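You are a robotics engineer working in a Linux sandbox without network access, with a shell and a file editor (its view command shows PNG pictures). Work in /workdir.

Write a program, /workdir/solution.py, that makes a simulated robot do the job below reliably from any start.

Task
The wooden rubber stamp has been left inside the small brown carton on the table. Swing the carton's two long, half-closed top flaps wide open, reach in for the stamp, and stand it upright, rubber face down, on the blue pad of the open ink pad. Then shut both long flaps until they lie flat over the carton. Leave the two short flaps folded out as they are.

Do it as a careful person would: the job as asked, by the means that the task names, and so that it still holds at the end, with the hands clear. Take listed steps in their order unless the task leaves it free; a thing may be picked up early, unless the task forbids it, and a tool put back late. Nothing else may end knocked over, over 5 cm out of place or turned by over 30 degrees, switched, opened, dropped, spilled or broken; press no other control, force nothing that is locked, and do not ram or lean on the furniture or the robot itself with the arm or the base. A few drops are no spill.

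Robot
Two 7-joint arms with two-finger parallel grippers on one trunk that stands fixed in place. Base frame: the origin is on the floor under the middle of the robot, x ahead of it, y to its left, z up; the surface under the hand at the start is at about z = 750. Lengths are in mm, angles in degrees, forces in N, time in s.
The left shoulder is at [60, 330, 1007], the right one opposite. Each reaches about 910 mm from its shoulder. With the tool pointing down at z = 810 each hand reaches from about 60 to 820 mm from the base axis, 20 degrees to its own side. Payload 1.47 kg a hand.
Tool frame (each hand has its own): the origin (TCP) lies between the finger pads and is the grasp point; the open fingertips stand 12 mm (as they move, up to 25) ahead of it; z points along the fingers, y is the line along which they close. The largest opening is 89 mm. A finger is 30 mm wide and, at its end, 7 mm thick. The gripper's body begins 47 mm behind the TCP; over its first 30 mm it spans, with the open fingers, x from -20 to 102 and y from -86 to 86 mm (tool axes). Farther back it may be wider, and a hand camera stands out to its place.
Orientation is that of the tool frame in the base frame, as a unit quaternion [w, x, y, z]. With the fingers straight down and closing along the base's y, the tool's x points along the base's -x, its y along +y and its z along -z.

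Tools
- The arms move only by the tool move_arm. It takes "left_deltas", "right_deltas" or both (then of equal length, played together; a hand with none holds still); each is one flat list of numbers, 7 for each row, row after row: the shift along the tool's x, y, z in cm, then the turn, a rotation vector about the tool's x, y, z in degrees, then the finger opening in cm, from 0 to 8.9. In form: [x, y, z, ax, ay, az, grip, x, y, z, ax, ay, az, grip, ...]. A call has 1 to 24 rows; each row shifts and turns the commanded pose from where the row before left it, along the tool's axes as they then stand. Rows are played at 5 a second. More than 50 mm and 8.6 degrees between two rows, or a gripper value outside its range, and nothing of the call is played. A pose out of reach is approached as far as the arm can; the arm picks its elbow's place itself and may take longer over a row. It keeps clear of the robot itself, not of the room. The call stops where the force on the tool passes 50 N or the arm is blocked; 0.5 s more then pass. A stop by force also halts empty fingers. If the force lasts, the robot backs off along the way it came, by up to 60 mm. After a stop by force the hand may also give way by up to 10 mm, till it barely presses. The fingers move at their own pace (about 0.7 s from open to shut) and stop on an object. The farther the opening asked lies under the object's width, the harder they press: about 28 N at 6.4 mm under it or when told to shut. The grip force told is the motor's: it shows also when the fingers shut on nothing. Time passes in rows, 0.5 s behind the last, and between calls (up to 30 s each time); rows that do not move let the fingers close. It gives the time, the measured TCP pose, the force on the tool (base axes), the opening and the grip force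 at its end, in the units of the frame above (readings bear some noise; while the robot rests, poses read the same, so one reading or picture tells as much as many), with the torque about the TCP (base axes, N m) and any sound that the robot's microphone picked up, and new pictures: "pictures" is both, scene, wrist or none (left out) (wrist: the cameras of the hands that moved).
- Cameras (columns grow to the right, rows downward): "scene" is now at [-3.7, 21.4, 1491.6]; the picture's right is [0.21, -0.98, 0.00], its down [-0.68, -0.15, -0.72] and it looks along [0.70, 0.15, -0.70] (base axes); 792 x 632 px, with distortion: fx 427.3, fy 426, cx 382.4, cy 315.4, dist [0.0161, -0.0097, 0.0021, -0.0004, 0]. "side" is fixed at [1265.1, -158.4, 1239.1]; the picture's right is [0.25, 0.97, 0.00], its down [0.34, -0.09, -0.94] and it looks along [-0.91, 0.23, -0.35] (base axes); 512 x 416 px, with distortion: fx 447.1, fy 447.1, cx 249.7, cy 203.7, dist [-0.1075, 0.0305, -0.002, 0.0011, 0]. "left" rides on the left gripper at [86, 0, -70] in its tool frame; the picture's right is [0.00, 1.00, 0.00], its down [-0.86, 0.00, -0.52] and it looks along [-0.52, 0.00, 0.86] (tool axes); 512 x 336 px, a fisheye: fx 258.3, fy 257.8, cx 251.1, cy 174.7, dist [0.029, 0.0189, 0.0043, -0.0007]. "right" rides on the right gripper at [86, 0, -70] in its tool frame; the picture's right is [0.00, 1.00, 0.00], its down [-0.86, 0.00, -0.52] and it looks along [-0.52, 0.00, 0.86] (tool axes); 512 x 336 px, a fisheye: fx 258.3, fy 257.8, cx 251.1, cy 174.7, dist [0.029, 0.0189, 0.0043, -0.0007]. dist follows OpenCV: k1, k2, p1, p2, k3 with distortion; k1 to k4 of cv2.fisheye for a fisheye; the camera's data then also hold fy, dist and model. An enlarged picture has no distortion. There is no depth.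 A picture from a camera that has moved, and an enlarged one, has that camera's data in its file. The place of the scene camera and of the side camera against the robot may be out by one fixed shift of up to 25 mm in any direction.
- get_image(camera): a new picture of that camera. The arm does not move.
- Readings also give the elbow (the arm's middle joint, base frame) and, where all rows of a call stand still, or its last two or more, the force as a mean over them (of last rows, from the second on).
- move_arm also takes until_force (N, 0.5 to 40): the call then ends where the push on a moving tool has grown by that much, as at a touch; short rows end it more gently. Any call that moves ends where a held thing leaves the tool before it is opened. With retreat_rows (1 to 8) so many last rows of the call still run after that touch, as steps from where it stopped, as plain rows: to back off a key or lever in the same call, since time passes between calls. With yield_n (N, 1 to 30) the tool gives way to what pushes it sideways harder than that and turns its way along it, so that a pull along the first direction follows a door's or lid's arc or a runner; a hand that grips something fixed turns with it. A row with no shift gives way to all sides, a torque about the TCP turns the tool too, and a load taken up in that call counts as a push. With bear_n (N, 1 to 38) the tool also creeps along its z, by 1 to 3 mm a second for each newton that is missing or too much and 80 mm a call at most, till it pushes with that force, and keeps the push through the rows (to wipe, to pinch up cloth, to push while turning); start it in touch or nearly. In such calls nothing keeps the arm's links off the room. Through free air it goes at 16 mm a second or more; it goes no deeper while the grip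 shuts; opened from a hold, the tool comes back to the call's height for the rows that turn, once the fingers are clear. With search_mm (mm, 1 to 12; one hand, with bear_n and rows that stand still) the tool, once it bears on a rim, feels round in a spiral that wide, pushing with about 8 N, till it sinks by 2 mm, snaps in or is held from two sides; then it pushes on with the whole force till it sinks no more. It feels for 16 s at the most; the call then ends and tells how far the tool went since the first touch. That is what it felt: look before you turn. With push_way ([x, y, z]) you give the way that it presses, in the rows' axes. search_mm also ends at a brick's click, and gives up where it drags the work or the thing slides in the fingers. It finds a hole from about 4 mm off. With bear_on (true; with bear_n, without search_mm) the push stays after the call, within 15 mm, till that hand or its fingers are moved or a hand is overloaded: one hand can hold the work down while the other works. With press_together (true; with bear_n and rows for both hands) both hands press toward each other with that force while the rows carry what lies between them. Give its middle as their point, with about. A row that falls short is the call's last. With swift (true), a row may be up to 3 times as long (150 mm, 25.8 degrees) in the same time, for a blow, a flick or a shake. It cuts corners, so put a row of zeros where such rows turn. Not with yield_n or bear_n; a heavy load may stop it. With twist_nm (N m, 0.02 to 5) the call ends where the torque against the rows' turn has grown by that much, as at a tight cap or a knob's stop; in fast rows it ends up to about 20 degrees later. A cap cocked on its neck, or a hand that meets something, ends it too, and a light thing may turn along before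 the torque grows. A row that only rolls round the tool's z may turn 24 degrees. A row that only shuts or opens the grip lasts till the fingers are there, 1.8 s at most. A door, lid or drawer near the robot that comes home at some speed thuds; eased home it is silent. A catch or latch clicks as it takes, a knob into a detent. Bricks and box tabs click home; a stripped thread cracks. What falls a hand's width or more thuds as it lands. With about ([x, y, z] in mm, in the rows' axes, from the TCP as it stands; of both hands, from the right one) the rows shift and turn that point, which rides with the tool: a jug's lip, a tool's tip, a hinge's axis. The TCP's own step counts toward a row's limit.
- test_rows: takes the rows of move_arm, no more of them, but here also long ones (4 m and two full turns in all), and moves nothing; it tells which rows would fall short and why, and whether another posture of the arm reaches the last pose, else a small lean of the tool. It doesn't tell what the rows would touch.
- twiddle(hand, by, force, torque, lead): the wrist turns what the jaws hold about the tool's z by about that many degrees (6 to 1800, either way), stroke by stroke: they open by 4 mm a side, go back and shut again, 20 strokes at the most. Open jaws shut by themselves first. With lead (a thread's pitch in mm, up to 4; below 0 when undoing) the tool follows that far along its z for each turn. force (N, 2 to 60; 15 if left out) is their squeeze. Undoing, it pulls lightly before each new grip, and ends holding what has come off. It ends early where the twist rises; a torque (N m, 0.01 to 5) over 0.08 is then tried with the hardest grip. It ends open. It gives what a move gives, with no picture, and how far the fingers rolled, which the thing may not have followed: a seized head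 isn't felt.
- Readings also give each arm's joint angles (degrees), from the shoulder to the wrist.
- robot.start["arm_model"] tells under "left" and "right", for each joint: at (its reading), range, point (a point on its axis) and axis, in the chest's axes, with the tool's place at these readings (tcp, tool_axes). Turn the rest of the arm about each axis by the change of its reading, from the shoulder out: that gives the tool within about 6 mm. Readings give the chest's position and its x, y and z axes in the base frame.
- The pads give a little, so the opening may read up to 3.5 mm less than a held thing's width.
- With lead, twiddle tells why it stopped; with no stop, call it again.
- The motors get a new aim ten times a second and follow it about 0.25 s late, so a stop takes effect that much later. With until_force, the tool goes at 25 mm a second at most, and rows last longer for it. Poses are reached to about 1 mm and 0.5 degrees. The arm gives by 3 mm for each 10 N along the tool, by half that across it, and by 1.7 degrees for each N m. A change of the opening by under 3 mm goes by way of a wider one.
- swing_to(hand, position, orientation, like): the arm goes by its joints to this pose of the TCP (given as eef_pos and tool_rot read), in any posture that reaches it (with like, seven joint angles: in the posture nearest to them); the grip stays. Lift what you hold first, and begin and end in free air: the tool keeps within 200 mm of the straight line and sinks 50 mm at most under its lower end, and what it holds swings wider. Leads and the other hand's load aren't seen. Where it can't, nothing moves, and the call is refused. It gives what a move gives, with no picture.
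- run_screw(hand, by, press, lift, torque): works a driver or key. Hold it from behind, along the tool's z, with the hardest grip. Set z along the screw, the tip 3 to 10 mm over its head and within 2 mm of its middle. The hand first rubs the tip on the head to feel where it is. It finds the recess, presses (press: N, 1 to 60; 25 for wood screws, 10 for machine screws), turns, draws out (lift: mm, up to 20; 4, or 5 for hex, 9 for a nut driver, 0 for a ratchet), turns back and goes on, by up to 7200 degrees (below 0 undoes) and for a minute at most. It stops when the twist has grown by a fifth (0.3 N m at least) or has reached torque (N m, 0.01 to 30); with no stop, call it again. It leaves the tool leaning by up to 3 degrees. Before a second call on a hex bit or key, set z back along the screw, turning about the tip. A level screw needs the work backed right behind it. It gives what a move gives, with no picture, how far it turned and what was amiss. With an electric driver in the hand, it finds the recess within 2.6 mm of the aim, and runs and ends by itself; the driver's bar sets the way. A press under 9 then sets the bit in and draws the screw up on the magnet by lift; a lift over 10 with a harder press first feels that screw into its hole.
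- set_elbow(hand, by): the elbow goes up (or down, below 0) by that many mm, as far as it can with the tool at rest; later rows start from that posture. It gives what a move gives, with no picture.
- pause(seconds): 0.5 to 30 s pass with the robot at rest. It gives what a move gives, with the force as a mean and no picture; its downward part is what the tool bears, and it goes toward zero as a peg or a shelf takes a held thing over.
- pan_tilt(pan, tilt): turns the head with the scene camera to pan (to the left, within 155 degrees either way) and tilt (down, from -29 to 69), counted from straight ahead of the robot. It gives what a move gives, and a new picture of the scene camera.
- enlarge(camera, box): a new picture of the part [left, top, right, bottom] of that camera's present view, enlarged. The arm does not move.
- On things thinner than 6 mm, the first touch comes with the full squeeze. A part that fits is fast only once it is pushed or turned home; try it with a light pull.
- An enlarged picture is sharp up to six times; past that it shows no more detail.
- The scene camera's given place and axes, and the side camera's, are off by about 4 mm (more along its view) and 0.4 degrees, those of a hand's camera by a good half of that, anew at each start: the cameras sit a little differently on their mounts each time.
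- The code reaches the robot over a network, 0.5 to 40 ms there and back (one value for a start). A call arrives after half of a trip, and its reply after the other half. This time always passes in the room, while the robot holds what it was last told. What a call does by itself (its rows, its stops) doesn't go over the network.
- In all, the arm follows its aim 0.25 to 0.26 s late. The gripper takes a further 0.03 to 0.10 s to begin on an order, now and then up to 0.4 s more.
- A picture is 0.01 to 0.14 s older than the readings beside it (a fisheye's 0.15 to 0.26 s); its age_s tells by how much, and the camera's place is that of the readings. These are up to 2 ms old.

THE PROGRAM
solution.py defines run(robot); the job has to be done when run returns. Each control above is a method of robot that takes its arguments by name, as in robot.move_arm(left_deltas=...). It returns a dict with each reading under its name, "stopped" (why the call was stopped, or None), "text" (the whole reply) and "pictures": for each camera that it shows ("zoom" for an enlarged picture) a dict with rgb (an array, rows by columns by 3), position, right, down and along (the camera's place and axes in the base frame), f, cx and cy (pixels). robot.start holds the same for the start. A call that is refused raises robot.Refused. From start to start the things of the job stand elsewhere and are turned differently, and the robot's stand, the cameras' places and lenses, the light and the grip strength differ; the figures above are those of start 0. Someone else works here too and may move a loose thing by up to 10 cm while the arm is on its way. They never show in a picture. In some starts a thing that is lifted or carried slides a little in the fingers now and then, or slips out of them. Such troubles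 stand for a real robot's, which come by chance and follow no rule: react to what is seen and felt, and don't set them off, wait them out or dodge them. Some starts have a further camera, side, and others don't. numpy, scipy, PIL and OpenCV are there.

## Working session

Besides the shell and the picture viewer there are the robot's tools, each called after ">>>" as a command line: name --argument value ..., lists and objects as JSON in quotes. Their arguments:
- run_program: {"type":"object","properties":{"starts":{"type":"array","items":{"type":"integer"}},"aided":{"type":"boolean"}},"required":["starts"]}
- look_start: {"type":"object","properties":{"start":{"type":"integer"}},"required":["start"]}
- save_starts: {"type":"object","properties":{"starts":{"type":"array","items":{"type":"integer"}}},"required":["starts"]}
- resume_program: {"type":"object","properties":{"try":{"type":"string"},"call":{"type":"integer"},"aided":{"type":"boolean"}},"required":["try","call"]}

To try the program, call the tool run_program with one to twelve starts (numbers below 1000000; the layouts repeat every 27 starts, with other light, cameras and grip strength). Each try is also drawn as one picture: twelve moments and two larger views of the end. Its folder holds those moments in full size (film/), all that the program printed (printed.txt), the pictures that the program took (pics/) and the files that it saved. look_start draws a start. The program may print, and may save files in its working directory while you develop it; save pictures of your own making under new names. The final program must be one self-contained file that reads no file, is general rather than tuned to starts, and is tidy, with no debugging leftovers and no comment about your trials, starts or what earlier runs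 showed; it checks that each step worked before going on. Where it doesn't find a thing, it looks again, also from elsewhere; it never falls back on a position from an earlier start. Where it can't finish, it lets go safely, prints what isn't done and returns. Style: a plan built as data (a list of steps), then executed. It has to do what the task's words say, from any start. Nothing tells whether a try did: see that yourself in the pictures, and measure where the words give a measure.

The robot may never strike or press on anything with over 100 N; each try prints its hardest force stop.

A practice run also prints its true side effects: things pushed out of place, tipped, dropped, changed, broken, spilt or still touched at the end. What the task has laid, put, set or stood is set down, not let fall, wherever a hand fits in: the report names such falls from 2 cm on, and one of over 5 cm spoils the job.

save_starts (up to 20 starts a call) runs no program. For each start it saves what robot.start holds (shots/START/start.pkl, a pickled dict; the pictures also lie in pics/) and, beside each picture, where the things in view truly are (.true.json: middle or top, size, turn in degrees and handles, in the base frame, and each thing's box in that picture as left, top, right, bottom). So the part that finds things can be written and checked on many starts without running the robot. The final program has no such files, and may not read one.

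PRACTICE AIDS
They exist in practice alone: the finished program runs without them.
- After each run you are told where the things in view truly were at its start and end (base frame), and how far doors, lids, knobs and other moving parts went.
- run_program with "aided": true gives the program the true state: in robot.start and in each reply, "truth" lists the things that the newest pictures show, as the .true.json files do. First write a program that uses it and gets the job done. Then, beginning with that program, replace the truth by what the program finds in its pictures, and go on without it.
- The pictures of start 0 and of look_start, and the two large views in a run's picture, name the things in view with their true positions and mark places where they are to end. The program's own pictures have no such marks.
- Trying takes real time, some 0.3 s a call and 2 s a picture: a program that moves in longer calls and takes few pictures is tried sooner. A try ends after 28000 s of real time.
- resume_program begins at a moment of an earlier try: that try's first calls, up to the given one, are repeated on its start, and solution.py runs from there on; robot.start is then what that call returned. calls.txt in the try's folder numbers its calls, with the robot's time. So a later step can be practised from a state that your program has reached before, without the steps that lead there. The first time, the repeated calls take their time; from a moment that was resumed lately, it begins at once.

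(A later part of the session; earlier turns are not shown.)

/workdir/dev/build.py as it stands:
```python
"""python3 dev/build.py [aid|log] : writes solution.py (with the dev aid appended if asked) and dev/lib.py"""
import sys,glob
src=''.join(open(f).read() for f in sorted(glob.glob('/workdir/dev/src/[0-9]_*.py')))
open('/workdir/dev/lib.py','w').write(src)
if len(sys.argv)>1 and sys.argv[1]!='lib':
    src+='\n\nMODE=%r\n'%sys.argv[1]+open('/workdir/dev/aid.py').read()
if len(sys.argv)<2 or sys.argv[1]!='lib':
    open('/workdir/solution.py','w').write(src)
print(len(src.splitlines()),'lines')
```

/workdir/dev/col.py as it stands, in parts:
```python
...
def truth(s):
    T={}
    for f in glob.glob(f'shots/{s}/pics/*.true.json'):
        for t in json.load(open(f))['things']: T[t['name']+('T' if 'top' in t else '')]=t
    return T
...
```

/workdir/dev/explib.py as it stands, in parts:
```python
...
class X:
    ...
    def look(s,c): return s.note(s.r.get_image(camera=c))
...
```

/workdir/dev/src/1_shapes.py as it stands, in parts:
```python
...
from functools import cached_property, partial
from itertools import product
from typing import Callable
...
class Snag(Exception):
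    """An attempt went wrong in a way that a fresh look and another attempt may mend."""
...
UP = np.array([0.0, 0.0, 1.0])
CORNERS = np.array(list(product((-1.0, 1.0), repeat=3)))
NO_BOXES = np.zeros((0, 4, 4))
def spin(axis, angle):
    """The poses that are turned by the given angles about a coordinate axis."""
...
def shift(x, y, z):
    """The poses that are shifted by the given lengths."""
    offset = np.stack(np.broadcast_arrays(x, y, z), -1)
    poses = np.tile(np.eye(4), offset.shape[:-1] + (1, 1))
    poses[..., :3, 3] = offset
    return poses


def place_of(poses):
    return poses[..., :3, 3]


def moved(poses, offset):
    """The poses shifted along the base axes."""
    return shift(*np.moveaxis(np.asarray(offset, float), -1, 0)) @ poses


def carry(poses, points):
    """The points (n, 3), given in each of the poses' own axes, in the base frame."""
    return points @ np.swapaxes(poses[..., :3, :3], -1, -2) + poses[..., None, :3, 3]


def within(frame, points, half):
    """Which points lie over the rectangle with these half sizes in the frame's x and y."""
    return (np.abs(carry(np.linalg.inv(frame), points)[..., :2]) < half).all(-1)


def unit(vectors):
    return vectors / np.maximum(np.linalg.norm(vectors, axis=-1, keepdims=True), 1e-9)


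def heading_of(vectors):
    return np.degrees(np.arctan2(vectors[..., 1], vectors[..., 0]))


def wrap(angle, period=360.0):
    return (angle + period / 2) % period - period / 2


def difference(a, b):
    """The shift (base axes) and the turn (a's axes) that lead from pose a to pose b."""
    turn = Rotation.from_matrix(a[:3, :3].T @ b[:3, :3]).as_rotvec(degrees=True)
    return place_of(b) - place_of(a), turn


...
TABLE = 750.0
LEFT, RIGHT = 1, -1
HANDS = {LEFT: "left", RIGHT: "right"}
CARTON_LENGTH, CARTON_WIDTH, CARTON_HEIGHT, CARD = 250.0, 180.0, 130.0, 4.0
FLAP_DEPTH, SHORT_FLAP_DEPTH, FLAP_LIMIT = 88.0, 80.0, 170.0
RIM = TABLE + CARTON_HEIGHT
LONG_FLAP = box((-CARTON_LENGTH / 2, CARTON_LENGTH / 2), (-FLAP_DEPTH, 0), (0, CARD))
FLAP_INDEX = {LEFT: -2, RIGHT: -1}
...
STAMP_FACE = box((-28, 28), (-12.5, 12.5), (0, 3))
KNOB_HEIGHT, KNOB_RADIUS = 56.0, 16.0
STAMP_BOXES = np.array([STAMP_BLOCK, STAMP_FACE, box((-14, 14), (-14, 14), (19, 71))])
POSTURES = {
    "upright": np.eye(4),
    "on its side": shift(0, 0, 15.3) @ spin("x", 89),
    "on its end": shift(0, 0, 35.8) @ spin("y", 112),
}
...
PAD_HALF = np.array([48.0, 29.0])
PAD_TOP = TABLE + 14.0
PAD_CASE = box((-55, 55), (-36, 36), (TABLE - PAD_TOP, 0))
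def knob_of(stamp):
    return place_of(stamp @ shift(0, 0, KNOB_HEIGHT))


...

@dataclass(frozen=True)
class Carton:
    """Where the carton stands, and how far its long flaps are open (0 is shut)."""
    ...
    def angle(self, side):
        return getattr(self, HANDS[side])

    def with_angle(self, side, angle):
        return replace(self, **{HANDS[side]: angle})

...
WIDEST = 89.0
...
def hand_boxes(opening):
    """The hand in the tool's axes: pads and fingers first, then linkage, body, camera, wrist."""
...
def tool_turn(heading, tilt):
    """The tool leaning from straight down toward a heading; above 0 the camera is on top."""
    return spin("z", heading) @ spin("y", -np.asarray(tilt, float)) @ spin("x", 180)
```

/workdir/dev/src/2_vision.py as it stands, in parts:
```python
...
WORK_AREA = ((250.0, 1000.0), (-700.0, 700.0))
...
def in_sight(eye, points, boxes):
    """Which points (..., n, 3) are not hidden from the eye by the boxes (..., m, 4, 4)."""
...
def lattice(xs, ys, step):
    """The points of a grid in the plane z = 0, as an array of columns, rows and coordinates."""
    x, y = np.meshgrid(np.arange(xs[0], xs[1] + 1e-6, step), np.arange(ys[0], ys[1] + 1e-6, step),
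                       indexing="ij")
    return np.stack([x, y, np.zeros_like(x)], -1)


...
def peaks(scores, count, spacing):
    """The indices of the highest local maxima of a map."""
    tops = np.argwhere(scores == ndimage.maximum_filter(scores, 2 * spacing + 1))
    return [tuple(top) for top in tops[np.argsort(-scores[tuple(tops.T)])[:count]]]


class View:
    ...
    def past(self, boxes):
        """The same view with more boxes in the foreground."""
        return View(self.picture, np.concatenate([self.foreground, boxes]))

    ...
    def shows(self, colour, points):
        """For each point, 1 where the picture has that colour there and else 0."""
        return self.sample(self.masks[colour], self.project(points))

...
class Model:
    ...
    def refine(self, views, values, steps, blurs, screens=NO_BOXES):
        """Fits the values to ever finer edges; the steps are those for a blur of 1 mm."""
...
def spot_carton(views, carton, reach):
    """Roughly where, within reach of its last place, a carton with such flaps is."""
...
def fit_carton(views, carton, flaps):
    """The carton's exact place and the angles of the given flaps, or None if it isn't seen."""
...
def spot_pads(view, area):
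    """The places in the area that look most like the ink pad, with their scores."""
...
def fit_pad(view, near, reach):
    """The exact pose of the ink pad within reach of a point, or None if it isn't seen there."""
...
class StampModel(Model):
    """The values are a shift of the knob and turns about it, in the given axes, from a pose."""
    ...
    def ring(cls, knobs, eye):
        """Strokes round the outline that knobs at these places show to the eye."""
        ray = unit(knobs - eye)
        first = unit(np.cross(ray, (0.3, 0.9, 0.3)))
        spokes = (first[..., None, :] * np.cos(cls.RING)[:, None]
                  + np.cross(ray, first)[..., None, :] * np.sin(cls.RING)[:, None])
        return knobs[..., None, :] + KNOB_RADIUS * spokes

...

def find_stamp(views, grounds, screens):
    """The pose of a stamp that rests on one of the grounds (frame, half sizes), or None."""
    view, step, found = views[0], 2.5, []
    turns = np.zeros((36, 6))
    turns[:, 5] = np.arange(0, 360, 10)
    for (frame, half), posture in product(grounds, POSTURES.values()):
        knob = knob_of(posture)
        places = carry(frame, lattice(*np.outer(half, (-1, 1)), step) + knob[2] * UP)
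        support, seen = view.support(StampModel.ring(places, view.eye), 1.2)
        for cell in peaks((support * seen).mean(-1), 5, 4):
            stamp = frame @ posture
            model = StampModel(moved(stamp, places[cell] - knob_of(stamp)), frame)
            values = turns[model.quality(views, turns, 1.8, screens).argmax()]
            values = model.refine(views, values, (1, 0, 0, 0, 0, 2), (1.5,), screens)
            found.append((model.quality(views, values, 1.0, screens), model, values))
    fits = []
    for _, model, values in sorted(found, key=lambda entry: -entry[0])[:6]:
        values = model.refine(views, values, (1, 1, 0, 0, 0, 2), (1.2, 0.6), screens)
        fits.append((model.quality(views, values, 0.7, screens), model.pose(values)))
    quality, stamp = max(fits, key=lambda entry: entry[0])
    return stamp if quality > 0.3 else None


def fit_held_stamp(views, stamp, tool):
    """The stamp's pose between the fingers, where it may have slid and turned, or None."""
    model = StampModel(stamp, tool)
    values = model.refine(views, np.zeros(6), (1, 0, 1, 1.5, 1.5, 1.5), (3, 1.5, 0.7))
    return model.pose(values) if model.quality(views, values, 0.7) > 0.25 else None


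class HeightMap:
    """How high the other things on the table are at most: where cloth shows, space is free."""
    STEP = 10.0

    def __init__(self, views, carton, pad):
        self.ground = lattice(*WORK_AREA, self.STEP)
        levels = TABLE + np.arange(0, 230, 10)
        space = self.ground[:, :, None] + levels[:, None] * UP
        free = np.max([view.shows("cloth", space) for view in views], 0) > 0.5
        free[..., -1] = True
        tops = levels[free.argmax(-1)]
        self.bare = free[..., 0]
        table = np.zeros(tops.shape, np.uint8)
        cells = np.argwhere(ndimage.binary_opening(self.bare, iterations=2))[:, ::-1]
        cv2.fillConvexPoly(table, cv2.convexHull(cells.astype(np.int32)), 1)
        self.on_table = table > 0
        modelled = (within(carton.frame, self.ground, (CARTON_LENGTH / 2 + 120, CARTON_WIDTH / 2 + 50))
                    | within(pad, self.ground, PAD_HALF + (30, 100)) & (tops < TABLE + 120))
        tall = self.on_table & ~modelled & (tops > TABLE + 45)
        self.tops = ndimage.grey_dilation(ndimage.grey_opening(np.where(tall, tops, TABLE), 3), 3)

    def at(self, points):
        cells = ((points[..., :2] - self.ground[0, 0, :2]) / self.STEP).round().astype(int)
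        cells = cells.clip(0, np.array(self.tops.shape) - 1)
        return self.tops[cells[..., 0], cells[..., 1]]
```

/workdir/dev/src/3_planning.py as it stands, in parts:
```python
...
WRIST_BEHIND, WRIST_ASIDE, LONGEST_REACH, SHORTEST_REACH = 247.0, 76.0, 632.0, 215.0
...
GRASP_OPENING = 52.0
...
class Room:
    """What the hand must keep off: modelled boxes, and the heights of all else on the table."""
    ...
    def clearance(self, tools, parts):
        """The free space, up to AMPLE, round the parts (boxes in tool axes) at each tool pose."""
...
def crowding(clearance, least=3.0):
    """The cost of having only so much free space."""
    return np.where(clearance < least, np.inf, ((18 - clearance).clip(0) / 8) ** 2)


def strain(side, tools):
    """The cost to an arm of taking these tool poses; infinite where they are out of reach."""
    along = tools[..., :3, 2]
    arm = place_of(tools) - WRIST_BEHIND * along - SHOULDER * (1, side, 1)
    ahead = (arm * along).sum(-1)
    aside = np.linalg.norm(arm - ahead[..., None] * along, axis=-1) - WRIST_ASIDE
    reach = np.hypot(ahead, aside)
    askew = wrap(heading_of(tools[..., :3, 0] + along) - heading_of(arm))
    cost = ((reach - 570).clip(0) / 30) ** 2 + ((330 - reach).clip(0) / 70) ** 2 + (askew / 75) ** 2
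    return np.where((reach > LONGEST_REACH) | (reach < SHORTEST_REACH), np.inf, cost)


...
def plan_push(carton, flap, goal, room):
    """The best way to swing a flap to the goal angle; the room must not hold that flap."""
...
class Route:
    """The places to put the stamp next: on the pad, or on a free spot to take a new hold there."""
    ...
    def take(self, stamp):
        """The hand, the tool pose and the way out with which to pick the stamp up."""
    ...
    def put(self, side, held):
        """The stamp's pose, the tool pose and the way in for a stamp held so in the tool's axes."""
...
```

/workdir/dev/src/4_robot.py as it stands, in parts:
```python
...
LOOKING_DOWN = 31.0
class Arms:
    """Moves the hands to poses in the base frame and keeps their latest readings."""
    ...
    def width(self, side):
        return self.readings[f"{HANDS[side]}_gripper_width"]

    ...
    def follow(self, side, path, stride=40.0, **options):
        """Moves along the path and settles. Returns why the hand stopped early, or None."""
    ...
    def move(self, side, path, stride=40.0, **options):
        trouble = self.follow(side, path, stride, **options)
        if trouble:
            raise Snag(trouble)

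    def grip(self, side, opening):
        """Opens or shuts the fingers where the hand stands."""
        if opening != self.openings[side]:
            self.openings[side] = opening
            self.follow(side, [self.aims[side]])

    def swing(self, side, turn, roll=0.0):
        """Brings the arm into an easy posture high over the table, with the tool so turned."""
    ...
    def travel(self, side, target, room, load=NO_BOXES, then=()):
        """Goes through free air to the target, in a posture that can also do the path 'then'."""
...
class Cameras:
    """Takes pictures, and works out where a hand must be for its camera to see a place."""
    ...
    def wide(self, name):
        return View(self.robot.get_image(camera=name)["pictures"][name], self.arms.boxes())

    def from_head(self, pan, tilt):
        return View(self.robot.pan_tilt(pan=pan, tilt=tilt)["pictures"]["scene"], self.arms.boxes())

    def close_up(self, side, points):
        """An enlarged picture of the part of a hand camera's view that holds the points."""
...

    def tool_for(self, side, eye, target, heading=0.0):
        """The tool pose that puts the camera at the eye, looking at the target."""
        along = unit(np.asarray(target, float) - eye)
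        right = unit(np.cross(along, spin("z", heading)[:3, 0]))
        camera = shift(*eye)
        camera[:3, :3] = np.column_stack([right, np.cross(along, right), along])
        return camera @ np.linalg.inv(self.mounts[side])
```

```bash
cd /workdir && python3 - <<'EOF'
def edit(p,pairs):
    s=open(p).read()
    for a,b in pairs:
        if isinstance(a,tuple):
            i=s.index(a[0]); j=s.index(a[1],i) if a[1] else len(s)
            s=s[:i]+b+s[j:]
        else:
            assert s.count(a)==1,(s.count(a),a)
            s=s.replace(a,b)
    open(p,'w').write(s)
open('/workdir/dev/ed.py','w').write('''def edit(p,pairs):
    p='/workdir/dev/src/'+p if '/' not in p else p
    s=open(p).read()
    for a,b in pairs:
        if isinstance(a,tuple):
            i=s.index(a[0]); j=s.index(a[1],i) if a[1] else len(s)
            s=s[:i]+b+s[j:]
        else:
            assert s.count(a)==1,(s.count(a),a)
            s=s.replace(a,b)
    open(p,'w').write(s)
''')
edit('/workdir/dev/src/2_vision.py',[
(('def find_stamp(','def fit_held_stamp'),'''def find_stamp(view, near, reach, grounds, screens):
    """The pose of a stamp that rests within reach of a point, or None if none is seen.

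    The grounds are the rectangles (frame, half sizes) on which it may rest, the highest first.
    """
    turns = np.zeros((36, 6))
    turns[:, 5] = np.arange(0, 360, 10)
    found = []
    for (k, (frame, half)), posture in product(enumerate(grounds), POSTURES.values()):
        middle = carry(np.linalg.inv(frame), near[None])[0, :2]
        area = np.clip(np.add.outer(middle, (-reach, reach)).T, -half, half).T
        places = carry(frame, lattice(*area, 2.5) + knob_of(posture)[2] * UP)
        possible = in_sight(view.eye, places, screens) & (np.ptp(area, axis=1) > 0).all()
        for higher in grounds[:k]:
            possible &= ~within(higher[0], places, higher[1])
        if not possible.any():
            continue
        support, seen = view.support(StampModel.ring(places, view.eye), 1.2)
        roundness = (support * seen).mean(-1) * possible
        for cell in peaks(roundness, 4, 4):
            stamp = frame @ posture
            model = StampModel(moved(stamp, places[cell] - knob_of(stamp)), frame)
            values = turns[model.quality([view], turns, 1.8, screens).argmax()]
            values = model.refine([view], values, (1, 1, 0, 0, 0, 2), (1.5,), screens)
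            found.append((model.quality([view], values, 1.0, screens), model, values))
    fits = []
    for _, model, values in sorted(found, key=lambda entry: -entry[0])[:4]:
        values = model.refine([view], values, (1, 1, 0, 0, 0, 2), (1.0, 0.6), screens)
        fits.append((model.quality([view], values, 0.7, screens), model.pose(values)))
    quality, stamp = max(fits, key=lambda entry: entry[0], default=(0, None))
    return stamp if quality > 0.3 else None


'''),
('''    tops = np.argwhere(scores == ndimage.maximum_filter(scores, 2 * spacing + 1))''','''    tops = np.argwhere((scores == ndimage.maximum_filter(scores, 2 * spacing + 1)) & (scores > 0))'''),
(('class HeightMap:',None),'''class HeightMap:
    """How high the other things on the table are at most; all is high until it has been seen."""
    STEP = 10.0
    LEVELS = TABLE + np.arange(0, 230, 10)
    GROUND = lattice(*WORK_AREA, STEP)

    def __init__(self):
        self.tops = np.full(self.GROUND.shape[:2], self.LEVELS[-1])
        self.bare = np.zeros(self.tops.shape, bool)

    def carve(self, views, carton, pad):
        """Counts as free all space through which the cloth shows in one of the views."""
        space = self.GROUND[:, :, None] + self.LEVELS[:, None] * UP
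        free = np.max([view.shows("cloth", space) for view in views], 0) > 0.5
        free[..., -1] = True
        tops = self.LEVELS[free.argmax(-1)]
        self.bare = free[..., 0]
        table = np.zeros(tops.shape, np.uint8)
        cells = np.argwhere(ndimage.binary_opening(self.bare, iterations=2))[:, ::-1]
        cv2.fillConvexPoly(table, cv2.convexHull(cells.astype(np.int32)), 1)
        modelled = (within(carton.frame, self.GROUND, CARTON_HALF + (120, 50))
                    | within(pad, self.GROUND, PAD_HALF + (30, 100)) & (tops < TABLE + 120))
        tall = (table > 0) & ~modelled & (tops > TABLE + 45)
        self.tops = ndimage.grey_dilation(ndimage.grey_opening(np.where(tall, tops, TABLE), 3), 3)

    def at(self, points):
        cells = ((points[..., :2] - self.GROUND[0, 0, :2]) / self.STEP).round().astype(int)
        cells = cells.clip(0, np.array(self.tops.shape) - 1)
        return self.tops[cells[..., 0], cells[..., 1]]

    def free_spot(self, carton, pad):
        """A bare place near the pad with room all round it, or None."""
        def distance_from(cells):
            return ndimage.distance_transform_edt(~cells) * self.STEP

        tall = (self.tops > TABLE) | within(carton.frame, self.GROUND, CARTON_HALF + FLAP_DEPTH)
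        taken = ~self.bare | within(pad, self.GROUND, PAD_HALF + (20, 90))
        cost = (np.linalg.norm(self.GROUND[..., :2] - pad[:2, 3], axis=-1) / 4
                + (140 - distance_from(tall)).clip(0) + np.abs(self.GROUND[..., 0] - 580) / 3)
        cost[(distance_from(taken) < 35) | (distance_from(tall) < 50)] = np.inf
        cell = np.unravel_index(cost.argmin(), cost.shape)
        return self.GROUND[cell][:2] if np.isfinite(cost[cell]) else None


'''),
])
edit('/workdir/dev/src/1_shapes.py',[
('RIM = TABLE + CARTON_HEIGHT\n','CARTON_HALF = np.array([CARTON_LENGTH, CARTON_WIDTH]) / 2\nRIM = TABLE + CARTON_HEIGHT\n'),
])
edit('/workdir/dev/src/3_planning.py',[
('''    cost = ((reach - 570).clip(0) / 30) ** 2 + ((330 - reach).clip(0) / 70) ** 2 + (askew / 75) ** 2
''','''    across = (-side * tools[..., 1, 3] - 60).clip(0)
    cost = (((reach - 570).clip(0) / 30) ** 2 + ((330 - reach).clip(0) / 70) ** 2
            + (askew / 75) ** 2 + (across / 110) ** 2)
'''),
('''@dataclass(frozen=True)
class Push:''','''def camera_at(eye, target, heading=0.0):
    """The pose of a camera that looks at the target, with the heading at its picture's top."""
    along = unit(np.asarray(target, float) - eye)
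    right = unit(np.cross(along, spin("z", heading)[:3, 0]))
    camera = shift(*eye)
    camera[:3, :3] = np.column_stack([right, np.cross(along, right), along])
    return camera


def plan_look(side, mount, points, room, parts, tool, shunned):
    """A tool pose, near the present one and away from shunned eyes, that shows the points."""
    target = points.mean(0)
    stances = np.array(list(product(range(-150, 151, 30), (0, 12, 25, 40), (290, 350, 410))))
    heading, lean, distance = stances.T
    eyes = place_of(shift(*target) @ spin("z", heading) @ spin("y", -lean) @ shift(0, 0, distance))
    tools = np.array([camera_at(eye, target, h) for eye, h in zip(eyes, heading)]) @ np.linalg.inv(mount)
    hidden = np.array([1 - in_sight(eye, points, room.boxes).mean() for eye in eyes])
    turn = np.array([np.linalg.norm(difference(tool, other)[1]) for other in tools])
    cost = (strain(side, tools) + crowding(room.clearance(tools, parts), 18) + 12 * hidden
            + (lean / 30) ** 2 + (distance - 290) / 100 + (turn / 90) ** 2)
    for eye in shunned:
        cost += 8 * (np.linalg.norm(eyes - eye, axis=-1) < 90)
    if not np.isfinite(cost.min()):
        raise Snag("there is no room for the hand's camera")
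    return tools[cost.argmin()]


@dataclass(frozen=True)
class Push:'''),
])
edit('/workdir/dev/src/4_robot.py',[
(('    def tool_for(',None),'''
'''),
])
EOF
cat > dev/src/5_steps.py <<'EOF'
# ---------------------------------------------------------------------------------------------
# What is known of the things, and how more is found out

WATCH_HEIGHT = 1200.0
LOOKOUTS = ((540, 300), (600, 160), (600, 480), (420, 160))


def has_moved(before, after, length, angle):
    """Whether two poses of a thing that looks the same turned by 180 degrees differ by that much."""
    gaps = [difference(before, after @ spin("z", turn)) for turn in (0, 180)]
    return all(np.linalg.norm(offset) > length or np.linalg.norm(turn) > angle
               for offset, turn in gaps)


class Job:
    """The places of carton, ink pad and stamp as last seen, and the means to see them anew."""

    def __init__(self, robot):
        self.arms = Arms(robot)
        self.cameras = Cameras(robot, self.arms)
        self.heights = HeightMap()
        self.overviews = list(self.cameras.first.values())
        self.carton = self.pad = self.stamp = None
        self.holder = self.held = self.last_place = None

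    def room(self, side=None, moving_flap=None, stamp=True):
        """What a hand must keep off, apart from a flap that it moves."""
        boxes = [NO_BOXES]
        if self.carton:
            boxes.append(np.delete(self.carton.boxes, FLAP_INDEX.get(moving_flap, []), 0))
        if self.pad is not None:
            boxes.append([self.pad @ PAD_CASE])
        if stamp and self.stamp is not None:
            boxes.append(self.stamp @ STAMP_BOXES)
        if side:
            boxes.append(self.arms.pose(-side) @ hand_boxes(self.arms.width(-side)))
        return Room(np.concatenate(boxes), self.heights)

    def load(self, side):
        return self.held @ STAMP_BOXES if side == self.holder else NO_BOXES

    def aim_camera(self, side, eye, target):
        """Takes an empty hand, with its fingers open, to where its camera has this view."""
        tool = camera_at(np.array(eye, float), target) @ np.linalg.inv(self.cameras.mounts[side])
        if has_moved(self.arms.aims[side], tool, 25, 10):
            self.arms.travel(side, tool, self.room(side), self.load(side))
        if side != self.holder:
            self.arms.grip(side, WIDEST)

    def watch(self, side, beyond=-np.inf):
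        """Parks a hand high on its own side of the carton, at least so far out, facing it."""
        x, y = self.carton.x, self.carton.y
        out = min(max(side * y + 300, 160, beyond), 600)
        self.aim_camera(side, (min(x, 620) - 110, side * out, WATCH_HEIGHT), (x, y, RIM - 30))

    def go(self, side, tool, then=()):
        """Takes a hand through free air to a pose, once the other hand has made way."""
        farthest = max(-side * (pose @ shift(0, 0, back))[1, 3]
                       for pose in (tool, *then) for back in (0, -WRIST_BEHIND))
        if -side * self.arms.aims[-side][1, 3] < farthest + 190:
            self.watch(-side, farthest + 290)
        self.arms.travel(side, tool, self.room(side), self.load(side), then)

    def close_ups(self, points, margin, count=3):
        """Yields enlarged pictures of the points and all round them, from one place after another."""
        side = self.holder or (LEFT if points[:, 1].mean() > self.pad_divide() else RIGHT)
        around = points.mean(0) + CORNERS * np.append(np.ptp(points, axis=0)[:2] / 2 + margin, 30)
        shunned = []
        for _ in range(count):
            parts = np.concatenate([hand_boxes(WIDEST), self.load(side)])
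            self.go(side, plan_look(side, self.cameras.mounts[side], points, self.room(stamp=False),
                                    parts, self.arms.aims[side], shunned))
            if side != self.holder:
                self.arms.grip(side, WIDEST)
            view = self.cameras.close_up(side, around).past(self.arms.pose(side) @ self.load(side))
            shunned.append(view.eye)
            yield view

    def pad_divide(self):
        """The y that parts the hands' fields; the hand on the pad's side gets the carton too."""
        if self.pad is None:
            return 0.0
        return self.carton.y + (-1 if self.pad[1, 3] > self.carton.y else 1) * CARTON_WIDTH / 2

    def sweep(self):
        """Yields new wide pictures of the table, from one pair of lookouts after another."""
        for x, y in LOOKOUTS:
            for side in HANDS:
                self.aim_camera(side, (x, side * y, WATCH_HEIGHT), (x, side * y, TABLE))
            yield [self.cameras.wide(name) for name in HANDS.values()]
        yield [self.cameras.from_head(pan, 48) for pan in (-25, 25)]

    def see_carton(self, flaps=tuple(HANDS)):
        """Measures the carton from both sides, and searches the table if it isn't there."""
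        sweep = self.sweep()
        while True:
            if self.carton:
                for side in HANDS:
                    self.watch(side)
                views = [self.cameras.wide(name) for name in HANDS.values()]
                carton = fit_carton(views, self.carton, flaps)
                if carton:
                    self.carton = carton
                    self.overviews += views
                    return
            views = next(sweep, None)
            if views is None:
                raise Snag("the carton isn't seen")
            self.carton = spot_carton(views, self.carton or HALF_SHUT, 400) or self.carton

    def pad_in(self, view, near, reach):
        """The pad as a view shows it past the carton and the stamp, or None."""
        stamp = NO_BOXES if self.stamp is None else self.stamp @ STAMP_BOXES
        return fit_pad(view.past(np.concatenate([self.carton.boxes, stamp])), near, reach)

    def see_pad(self):
        """Measures the pad from close by: where it was, else wherever something like it shows."""
        def leads():
            if self.pad is not None:
                yield place_of(self.pad)
            for views in chain([self.overviews] if self.pad is None else [], self.sweep()):
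                found = [entry for view in views
                         for entry in spot_pads(view.past(self.carton.boxes), WORK_AREA)]
                score, values = max(found, key=lambda entry: entry[0], default=(0, None))
                if score > 0.6:
                    yield np.append(values[:2], PAD_TOP)

        for lead in leads():
            for view in self.close_ups(lead + lattice((-40, 40), (-40, 40), 20).reshape(-1, 3), 120, 2):
                pad = self.pad_in(view, lead, 120)
                if pad is not None:
                    self.pad = pad
                    return
        raise Snag("the ink pad isn't seen")

    def stamp_in(self, view, near, reach):
        """The resting stamp as a view shows it, or None."""
        grounds = [(self.carton.frame @ shift(0, 0, CARD), CARTON_HALF), (self.pad, PAD_HALF + 7),
                   (shift(0, 0, TABLE), np.array([np.inf, np.inf]))]
        return find_stamp(view, near, reach, grounds, self.carton.boxes)

    def see_stamp(self):
        """Measures the stamp from close by: where it was last, in the carton, else on the table."""
        def leads():
            if self.last_place is not None:
                yield self.last_place, 60
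            yield np.array([self.carton.x, self.carton.y, TABLE + 30]), 125

        self.stamp = None
        for lead, reach in leads():
            patch = lattice((-reach / 2, reach / 2), (-30, 30), 15).reshape(-1, 3)
            for view in self.close_ups(lead + patch, reach / 2 + 20, 2):
                self.stamp = self.stamp_in(view, lead, reach)
                if self.stamp is not None:
                    self.last_place = place_of(self.stamp @ shift(0, 0, 30))
                    return view
        raise Snag("the stamp isn't seen")


# ---------------------------------------------------------------------------------------------
# The steps

WIDE_OPEN, OPEN_ENOUGH, FLAT_ENOUGH = 167.0, 155.0, 5.0
HALF_SHUT = Carton(600.0, 0.0, 0.0, 45.0, 45.0)


def survey(job):
    """Brings the arms into their working posture and finds the carton, the pad and the rest."""
    for side in HANDS:
        job.arms.swing(side, tool_turn(0, LOOKING_DOWN))
    job.overviews += [job.cameras.wide(name) for name in HANDS.values()]
    job.carton = spot_carton(job.overviews, HALF_SHUT, 400)
    job.see_carton()
    job.see_pad()
    job.overviews.append(job.cameras.wide(HANDS[LEFT if job.pad[1, 3] > job.carton.y else RIGHT]))
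    by_hand = [view for view in job.overviews if view.picture.get("model") == "fisheye"]
    job.heights.carve(by_hand, job.carton, job.pad)


def swing_flap(job, flap, goal):
    """Pushes a long flap to the goal angle with shut fingers."""
    arms = job.arms
    push = plan_push(job.carton, flap, goal, job.room(moving_flap=flap))
    side = push.side
    arms.grip(side, 0)
    job.go(side, push.hover, then=[push.entry, *push.arc])
    before = job.carton
    job.carton = fit_carton([job.cameras.wide(name) for name in HANDS.values()], before, ()) or before
    if has_moved(before.frame, job.carton.frame, 7, 3):
        raise Snag("the carton has moved")
    try:
        arms.move(side, [push.entry], 15, until_force=4)
        pressed_home = [] if goal else [moved(push.arc[-1], -5 * UP)]
        arms.follow(side, [*push.arc, *pressed_home], 10, until_force=4)
        job.carton = job.carton.with_angle(flap, goal)
    finally:
        arms.follow(side, [arms.aims[side] @ shift(0, 0, -70)], 25)


def holds_knob(job, side):
    return abs(job.arms.width(side) - (2 * KNOB_RADIUS - 2)) < 6


def pick_stamp(job, route):
    """Takes the stamp by its knob, after a last look from just above it."""
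    arms = job.arms
    side, tool, way = route.take(job.stamp)
    job.go(side, way[-1], then=[*way[::-1], tool])
    arms.grip(side, GRASP_OPENING)
    try:
        arms.move(side, way[-2::-1], 20, until_force=6)
        middle = place_of(job.stamp @ shift(0, 0, 30))
        stamp = job.stamp_in(job.cameras.close_up(side, middle + 50 * CORNERS), knob_of(job.stamp), 20)
        if stamp is None or has_moved(job.stamp, stamp, 8, 12):
            raise Snag("the stamp has moved")
        tool = moved(tool, knob_of(stamp) - knob_of(job.stamp))
        arms.move(side, [tool @ shift(0, 0, -18), tool], 10, until_force=4)
        arms.grip(side, 0)
        if not holds_knob(job, side):
            arms.grip(side, GRASP_OPENING)
            raise Snag("the fingers missed the knob")
        job.holder, job.held, job.stamp = side, np.linalg.inv(arms.pose(side)) @ stamp, None
    finally:
        arms.follow(side, way, 25)


def check_grip(job):
    """Makes sure that the stamp is still in the hand, and measures how it sits there."""
    side = job.holder
    tool = job.arms.pose(side)
    job.last_place = np.append(tool[:2, 3], TABLE + 20)
    if not holds_knob(job, side):
        job.holder = None
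        raise Snag("the stamp has slipped out")
    view = job.cameras.close_up(side, carry(tool @ job.held, CORNERS * (65, 65, 40) + 20 * UP))
    stamp = fit_held_stamp([view], tool @ job.held, tool)
    if stamp is not None:
        job.held = np.linalg.inv(tool) @ stamp
    return view.past(tool @ job.load(side))


def set_down(job, stamp, way):
    """Lowers the held stamp into this pose until it bears, lets go and draws the hand back."""
    arms, side = job.arms, job.holder
    tool = stamp @ np.linalg.inv(job.held)
    try:
        arms.move(side, [moved(tool, 12 * UP)], 15, until_force=3)
        if not arms.follow(side, [moved(tool, -9 * UP)], 3, until_force=2.5):
            raise Snag("the stamp met no ground")
        if not holds_knob(job, side):
            raise Snag("the stamp has slipped out")
        arms.grip(side, GRASP_OPENING + 4)
        job.holder, job.stamp, job.last_place = None, stamp, place_of(stamp @ shift(0, 0, 30))
    finally:
        arms.follow(side, way, 20)


def move_stamp(job):
    """Takes the stamp to the pad, or to a free spot if it needs a new hold for that."""
    def route():
        return Route(job.pad, job.heights.free_spot(job.carton, job.pad), job.room(stamp=False))

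    if not job.holder:
        pick_stamp(job, route())
    side = job.holder
    check_grip(job)
    stamp, tool, way = route().put(side, job.held)
    job.go(side, way[-1], then=[*way[::-1], tool])
    job.arms.move(side, way[-2::-1], 20, until_force=5)
    held = job.held
    try:
        view = check_grip(job)
        if has_moved(held, job.held, 12, 10):
            raise Snag("the stamp has slid in the fingers")
        if within(job.pad, place_of(stamp)[None], PAD_HALF).all():
            pad = job.pad_in(view, place_of(job.pad), 20)
            if pad is None or has_moved(job.pad, pad, 7, 8):
                raise Snag("the ink pad has moved")
    except Snag:
        job.arms.follow(side, way, 20)
        raise
    set_down(job, stamp, way)


def look_at_stamp(job):
    if job.holder and not holds_knob(job, job.holder):
        job.last_place = np.append(job.arms.pose(job.holder)[:2, 3], TABLE + 20)
        job.holder = None
    if job.holder:
        job.see_pad()
        return
    view = job.see_stamp()
    if within(job.pad, place_of(job.stamp)[None], PAD_HALF + 30).all():
        pad = job.pad_in(view, place_of(job.pad), 30)
        if pad is None:
            job.see_pad()
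        else:
            job.pad = pad


def stamp_stands(job):
    """Whether the stamp stands upright with all of its rubber face on the blue pad."""
    return (job.stamp is not None and job.stamp[2, 2] > 0.98
            and within(job.pad, carry(job.stamp @ STAMP_FACE, CORNERS), PAD_HALF + 1).all())


def hands_clear(job):
    return all(job.arms.pose(side)[2, 3] > RIM + 150 for side in HANDS)


def raise_hands(job):
    for side in HANDS:
        job.watch(side)


@dataclass(frozen=True)
class Step:
    """A goal: look, and while the goal isn't met, act and look again."""
    goal: str
    look: Callable
    met: Callable
    act: Callable
    attempts: int = 5


def flap_step(flap, opening):
    goal, verb = (WIDE_OPEN, "open") if opening else (0.0, "shut")
    return Step(f"{verb} the {HANDS[flap]} long flap", Job.see_carton,
                lambda job: (job.carton.angle(flap) >= OPEN_ENOUGH if opening
                             else job.carton.angle(flap) <= FLAT_ENOUGH),
                partial(swing_flap, flap=flap, goal=goal))


PLAN = [
    Step("find the carton and the ink pad", lambda job: None, lambda job: job.heights.bare.any(), survey),
    flap_step(RIGHT, opening=True),
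    flap_step(LEFT, opening=True),
    Step("stand the stamp on the ink pad", look_at_stamp, stamp_stands, move_stamp, 12),
    flap_step(LEFT, opening=False),
    flap_step(RIGHT, opening=False),
    Step("leave the stamp standing on the ink pad", look_at_stamp, stamp_stands, move_stamp),
    Step("take the hands clear", lambda job: None, hands_clear, raise_hands),
]


def carry_out(step, job, setbacks):
    """Returns None once the step's goal is met, else the last thing that went wrong."""
    trouble = "it was tried in vain"
    for attempt in range(step.attempts + 1):
        try:
            step.look(job)
            if step.met(job):
                return None
            if attempt < step.attempts:
                step.act(job)
        except setbacks as setback:
            trouble = str(setback)
            print(f"{step.goal}: {trouble}")
    return trouble


def run(robot):
    job = Job(robot)
    for index, step in enumerate(PLAN):
        trouble = carry_out(step, job, (Snag, robot.Refused))
        if trouble:
            print("Not done:", "; ".join(step.goal for step in PLAN[index:]), f"({trouble})")
            return
    print("Done.")
EOF
sed -i 's/^from itertools import product/from itertools import chain, product/' dev/src/1_shapes.py
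cat > dev/aid.py <<'EOF'
# ---- development aid (never part of the final program)
import pickle, time, traceback
np.set_printoptions(precision=1, suppress=True, linewidth=250)
_LOG = open('log.txt', 'w'); _EV = []; _T = {}; _S = {'n': 0, 'clock': 0, 'moves': []}
def _say(*a): print(*a, file=_LOG, flush=True)
def _note(d):
    for t in d.get('truth') or []:
        _T[t['name'] + ('T' if 'top' in t else '')] = dict(t, n=_S['n'])
    if 'clock' in d: _S['clock'] = d['clock']
    if 'left_eef_pos' in d: _S['last'] = d
def _tcarton():
    if 'small carton back flap' not in _T or 'small carton front flap' not in _T: return None
    b, f = _T['small carton back flap'], _T['small carton front flap']
    k = b if b['n'] >= f['n'] else f; s = 1 if k is b else -1
    ax = np.array(k['axis']); yaw = wrap(heading_of(ax), 180)
    c = np.array(k['pivot']) - s * 90 * spin('z', yaw)[:3, 1]
    return Carton(c[0], c[1], yaw, b['now'], f['now'])
def _tpad():
    if 'ink padT' not in _T: return None
    return shift(*_T['ink padT']['top']) @ spin('z', _T['ink padT']['yaw'])
def _tstamp():
    t = _T.get('rubber stamp')
    if not t: return None
    k = np.array(t['handles'][0]); z = unit(k - np.array(t['centre']))
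    if t.get('tilt', 0) < 1: z = UP
    x = spin('z', t['yaw'])[:3, 0]; x = unit(x - (x @ z) * z)
    p = shift(*(k - KNOB_HEIGHT * z)); p[:3, :3] = np.column_stack([x, np.cross(z, x), z]); return p
def _desc(t):
    a = t[:3, 2]; return '%s h%d t%d' % (t[:3, 3].round().astype(int), heading_of(t[:3, 0] + a), np.degrees(np.arccos(-a[2].clip(-1, 1))))
class _Proxy:
    def __init__(s, r): s._r = r; s.start = r.start; s.Refused = r.Refused; _note(r.start)
    def __getattr__(s, name):
        def call(**kw):
            before = {k: v for k, v in _T.items()}
            try: d = getattr(s._r, name)(**kw)
            except s._r.Refused as e: _say('  REFUSED', name, e); raise
            _S['n'] += 1; _note(d)
            if name == 'test_rows':
                if 'short' in d['text']: _say('  test:', d['text'][:200])
            elif 'left_eef_pos' in d:
                h = kw.get('hand') or ('left' if 'left_deltas' in kw else 'right')
                w, x, y, z = d[h + '_tool_rot']; p = shift(*d[h + '_eef_pos']); p[:3, :3] = Rotation.from_quat([x, y, z, w]).as_matrix()
                extra = ''
                st = _T.get('rubber stamp')
                if st and st['n'] == _S['n'] and np.linalg.norm(np.array(st['handles'][0]) - p[:3, 3]) < 30:
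                    l = np.linalg.inv(p) @ _tstamp(); extra = ' knob%s ax%s tilt %s' % (knob_of(l), (l[:3, 2] * 100).round(), st.get('tilt'))
                snd = [l for l in d['text'].splitlines() if 'sound' in l or 'heard' in l]
                _say(' ', _S['n'], '%.0fs' % d['clock'], name[:5], h[0], _desc(p), 'w%.1f' % d[h + '_gripper_width'], 'F%.1f' % np.linalg.norm(d[h + '_ft_force']),
                     'J', np.round(d[h + '_joint angles']).astype(int), 'e%d' % d[h + '_elbow'][2], (d['stopped'] or '')[:90] + extra, *snd)
            for k in ('rubber stamp', 'ink padT', 'small carton back flap'):
                key = {'rubber stamp': 'centre', 'ink padT': 'top'}.get(k, 'pivot')
                if k in before and np.linalg.norm(np.subtract(before[k][key], _T[k][key])) > 4 and not (k == 'rubber stamp' and _S.get('job') and _S['job'].holder):
                    _say('  MOVED', k, before[k][key], _T[k][key], _T[k].get('yaw'), _T[k].get('tilt'), 'since', before[k]['n'])
            return d
        return call
def _plain(a):
    if isinstance(a, View):
        pic = dict(a.picture); pic['rgb'] = cv2.imencode('.png', pic['rgb'])[1]
        return {'view': pic, 'fg': a.foreground}
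    if isinstance(a, Carton): return {'carton': a.values}
    if isinstance(a, (list, tuple)): return [_plain(x) for x in a]
    return a
def _perr(r, t):
    if r is None or t is None: return 'None' if r is None else 'no truth'
    o = min((difference(t, r @ spin('z', a)) for a in (0, 180)), key=lambda e: np.linalg.norm(e[1]))
    return '%s %s' % o
def _wrap(name, truth):
    real = globals()[name]
    def f(*a):
        t0 = time.process_time(); r = real(*a); t = truth(); dt = time.process_time() - t0
        _EV.append({'fn': name, 'n': _S['n'], 'args': _plain(a), 'result': _plain(r), 'truth': _plain(t), 'raw': dict(_T)})
        if name == 'fit_carton': err = (r and t and r.values - t.values, t and t.values) if t else r and r.values
        else: err = _perr(r, t) if t is not None else (None if r is None else _desc(r))
        _say(' ', name, len(_EV) - 1, 'err', err, '%.1fs' % dt)
        if MODE == 'aid' and t is not None:
            if name in ('fit_pad', 'find_stamp') and np.abs((knob_of(t) if name == 'find_stamp' else t[:3, 3])[:2] - a[1][:2]).max() > a[2] + 10: return None
            return t
        return r
    globals()[name] = f
_wrap('fit_carton', _tcarton); _wrap('fit_pad', _tpad); _wrap('find_stamp', _tstamp); _wrap('fit_held_stamp', _tstamp)
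_print = print
def print(*a, **k):
    if 'file' in k: return _print(*a, **k)
    _say('>>', *a); _print(*a)
_carry_out, _run = carry_out, run
def carry_out(step, job, *a):
    _S['job'] = job; _say('==', step.goal); return _carry_out(step, job, *a)
def run(robot):
    try: _run(_Proxy(robot))
    except Exception:
        _say(traceback.format_exc()); _print(traceback.format_exc()[-600:])
    finally:
        job = _S.get('job')
        pickle.dump({'ev': _EV, 'tops': job and job.heights.tops, 'bare': job and job.heights.bare}, open('ev.pkl', 'wb'))
        c = _tcarton(); _say('END', _S['clock'], c and c.values, _T.get('rubber stamp'), _T.get('ink padT'), 'cpu %.0f' % time.process_time())
EOF
python3 dev/build.py aid && python3 -c "import solution" && rm -f log.txt
```

```text
1534 lines
```

>>> run_program --starts '[0,16]' --aided true

```text
start 0: the program ran to its end; ended at 230 s after 125 calls; force stops 0; side effects: memo carton was pushed out of place; picture: runs/009_start0/film.png
truly, at the start (base frame, mm): small carton front flap middle [650.0, -149.0, 911.0], turned to 42.0 degrees (shut 0.0, open 170.0); small carton back flap middle [650.0, -31.0, 911.0], turned to 42.0 degrees (shut 0.0, open 170.0); rubber stamp middle [650.0, -90.0, 790.0], turned -90.0 degrees; ink pad top [663.0, 356.0, 764.0], turned 11.0 degrees; small carton left flap middle [485.0, -90.0, 880.0], turned to 170.0 degrees (shut 0.0, open 170.0); wire nippers middle [420.0, 235.0, 754.0], turned -94.0 degrees; blue nipper grip middle [454.0, 230.0, 754.0], turned to 22.0 degrees (shut 22.0, open 0.0); top blue notebook cover middle [456.0, 463.0, 912.0], turned to -0.0 degrees (shut 0.0, open 178.0); notebook middle [453.0, 457.0, 903.0], turned -87.0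 degrees; notebook middle [456.0, 461.0, 909.0], turned -86.0 degrees; notebook middle [448.0, 455.0, 896.0], turned -86.0 degrees; notebook middle [451.0, 450.0, 890.0], turned -86.0 degrees; notebook middle [451.0, 448.0, 883.0], turned -85.0 degrees; notebook middle [452.0, 445.0, 877.0], turned -85.0 degrees; notebook middle [453.0, 444.0, 870.0], turned -86.0 degrees; notebook middle [451.0, 440.0, 864.0], turned -86.0 degrees
truly, at the end (base frame, mm): small carton front flap middle [656.0, -219.0, 882.0], turned to 0.5 degrees (shut 0.0, open 170.0); small carton back flap middle [644.0, -128.0, 882.0], turned to -0.0 degrees (shut 0.0, open 170.0); rubber stamp middle [663.0, 356.0, 800.0], turned -169.0 degrees; ink pad top [663.0, 356.0, 764.0], turned 11.0 degrees; small carton left flap middle [487.0, -196.0, 880.0], turned to 170.0 degrees (shut 0.0, open 170.0); blue nipper grip middle [454.0, 230.0, 754.0], turned to 22.0 degrees (shut 22.0, open 0.0); wire nippers middle [420.0, 235.0, 754.0], turned -94.0 degrees; top pink notebook cover middle [725.0, -489.0, 783.0], turned to -0.0 degrees (shut 0.0, open 178.0); notebook middle [715.0, -491.0, 780.0], turned -90.0 degrees; wire nippers middle [707.0, -355.0, 754.0], turned 180.0 degrees; red nipper grip middle [704.0, -389.0, 754.0], turned to 22.0 degrees (shut 22.0, open 0.0); notebook middle [716.0, -493.0, 773.0], turned -89.0 degrees; small carton middle [650.0, -173.0, 815.0], turned 8.0 degrees; notebook middle [716.0, -492.0, 766.0], turned -90.0 degrees; notebook middle [716.0, -491.0, 760.0], turned -90.0 degrees; wire offcut middle [384.0, 282.0, 754.0], turned -30.0 degrees
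truly, parts that move: small carton front flap turns from 0 (shut) to 170 (open) degrees: 42 at the start, 0.5 to 166.4 on the way, 0.5 at the end; small carton back flap turns from 0 (shut) to 170 (open) degrees: 42 at the start, -0 to 166.2 on the way, -0 at the end; small carton left flap turns from 0 (shut) to 170 (open) degrees: 170 at the start, 170 to 170 on the way, 170 at the end; blue nipper grip turns from 22 (shut) to 0 (open) degrees: 22 at the start, 22 to 22 on the way, 22 at the end; top blue notebook cover turns from 0 (shut) to 178 (open) degrees: -0 at the start, -0 to -0 on the way, -0 at the end; top purple notebook cover turns from 0 (shut) to 178 (open) degrees: -0 at the start, -0 to -0 on the way, -0 at the end; small carton right flap turns from 0 (shut) to 170 (open) degrees: 170 at the start, 170 to 170 on the way, 170 at the end; red nipper grip turns from 22 (shut) to 0 (open) degrees: 22 at the start, 22 to 22 on the way, 22 at the end
Done.

start 16: the program ran to its end; ended at 272 s after 146 calls; force stops 0; side effects: memo carton was pushed out of place; picture: runs/009_start16/film.png
truly, at the start (base frame, mm): small carton front flap middle [650.0, -149.0, 911.0], turned to 42.0 degrees (shut 0.0, open 170.0); small carton back flap middle [650.0, -31.0, 911.0], turned to 42.0 degrees (shut 0.0, open 170.0); rubber stamp middle [650.0, -90.0, 790.0], turned -90.0 degrees; ink pad top [585.0, 77.0, 764.0], turned -19.0 degrees; small carton left flap middle [485.0, -90.0, 880.0], turned to 170.0 degrees (shut 0.0, open 170.0); wire nippers middle [420.0, 235.0, 754.0], turned -94.0 degrees; blue nipper grip middle [454.0, 230.0, 754.0], turned to 22.0 degrees (shut 22.0, open 0.0); wire offcut middle [388.0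, 295.0, 754.0], turned -80.0 degrees; notebook middle [453.0, 457.0, 903.0], turned -87.0 degrees; top blue notebook cover middle [456.0, 463.0, 912.0], turned to -0.0 degrees (shut 0.0, open 178.0); notebook middle [456.0, 461.0, 909.0], turned -86.0 degrees; notebook middle [448.0, 455.0, 896.0], turned -86.0 degrees; notebook middle [451.0, 450.0, 890.0], turned -86.0 degrees; notebook middle [451.0, 448.0, 883.0], turned -85.0 degrees; notebook middle [452.0, 445.0, 877.0], turned -85.0 degrees; wire offcut middle [380.0, 310.0, 754.0], turned 30.0 degrees
truly, at the end (base frame, mm): small carton front flap middle [654.0, -207.0, 882.0], turned to -0.0 degrees (shut 0.0, open 170.0); small carton back flap middle [643.0, -115.0, 882.0], turned to -0.0 degrees (shut 0.0, open 170.0); rubber stamp middle [587.0, 76.0, 800.0], turned 161.0 degrees; ink pad top [586.0, 76.0, 764.0], turned -19.0 degrees; small carton left flap middle [485.0, -179.0, 880.0], turned to 170.0 degrees (shut 0.0, open 170.0); ink pad middle [598.0, 110.0, 758.0], turned -19.0 degrees; blue nipper grip middle [454.0, 230.0, 754.0], turned to 22.0 degrees (shut 22.0, open 0.0); wire nippers middle [420.0, 235.0, 754.0], turned -94.0 degrees; top pink notebook cover middle [725.0, -489.0, 783.0], turned to -0.0 degrees (shut 0.0, open 178.0); wire nippers middle [707.0, -355.0, 754.0], turned 180.0 degrees; red nipper grip middle [704.0, -389.0, 754.0], turned to 22.0 degrees (shut 22.0, open 0.0); notebook middle [715.0, -491.0, 780.0], turned -90.0 degrees; notebook middle [716.0, -493.0, 773.0], turned -89.0 degrees; small carton middle [649.0, -161.0, 815.0], turned 6.0 degrees; notebook middle [716.0, -492.0, 766.0], turned -90.0 degrees; notebook middle [716.0, -491.0, 760.0], turned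 -90.0 degrees
truly, parts that move: small carton front flap turns from 0 (shut) to 170 (open) degrees: 42 at the start, -0 to 165.9 on the way, -0 at the end; small carton back flap turns from 0 (shut) to 170 (open) degrees: 42 at the start, -0 to 166.2 on the way, -0 at the end; small carton left flap turns from 0 (shut) to 170 (open) degrees: 170 at the start, 170 to 170 on the way, 170 at the end; blue nipper grip turns from 22 (shut) to 0 (open) degrees: 22 at the start, 22 to 22 on the way, 22 at the end; top blue notebook cover turns from 0 (shut) to 178 (open) degrees: -0 at the start, -0 to -0 on the way, -0 at the end; small carton right flap turns from 0 (shut) to 170 (open) degrees: 170 at the start, 170 to 170 on the way, 170 at the end; red nipper grip turns from 22 (shut) to 0 (open) degrees: 22 at the start, 22 to 22 on the way, 22 at the end; top pink notebook cover turns from 0 (shut) to 178 (open) degrees: -0 at the start, -0 to -0 on the way, -0 at the end
Done.
```

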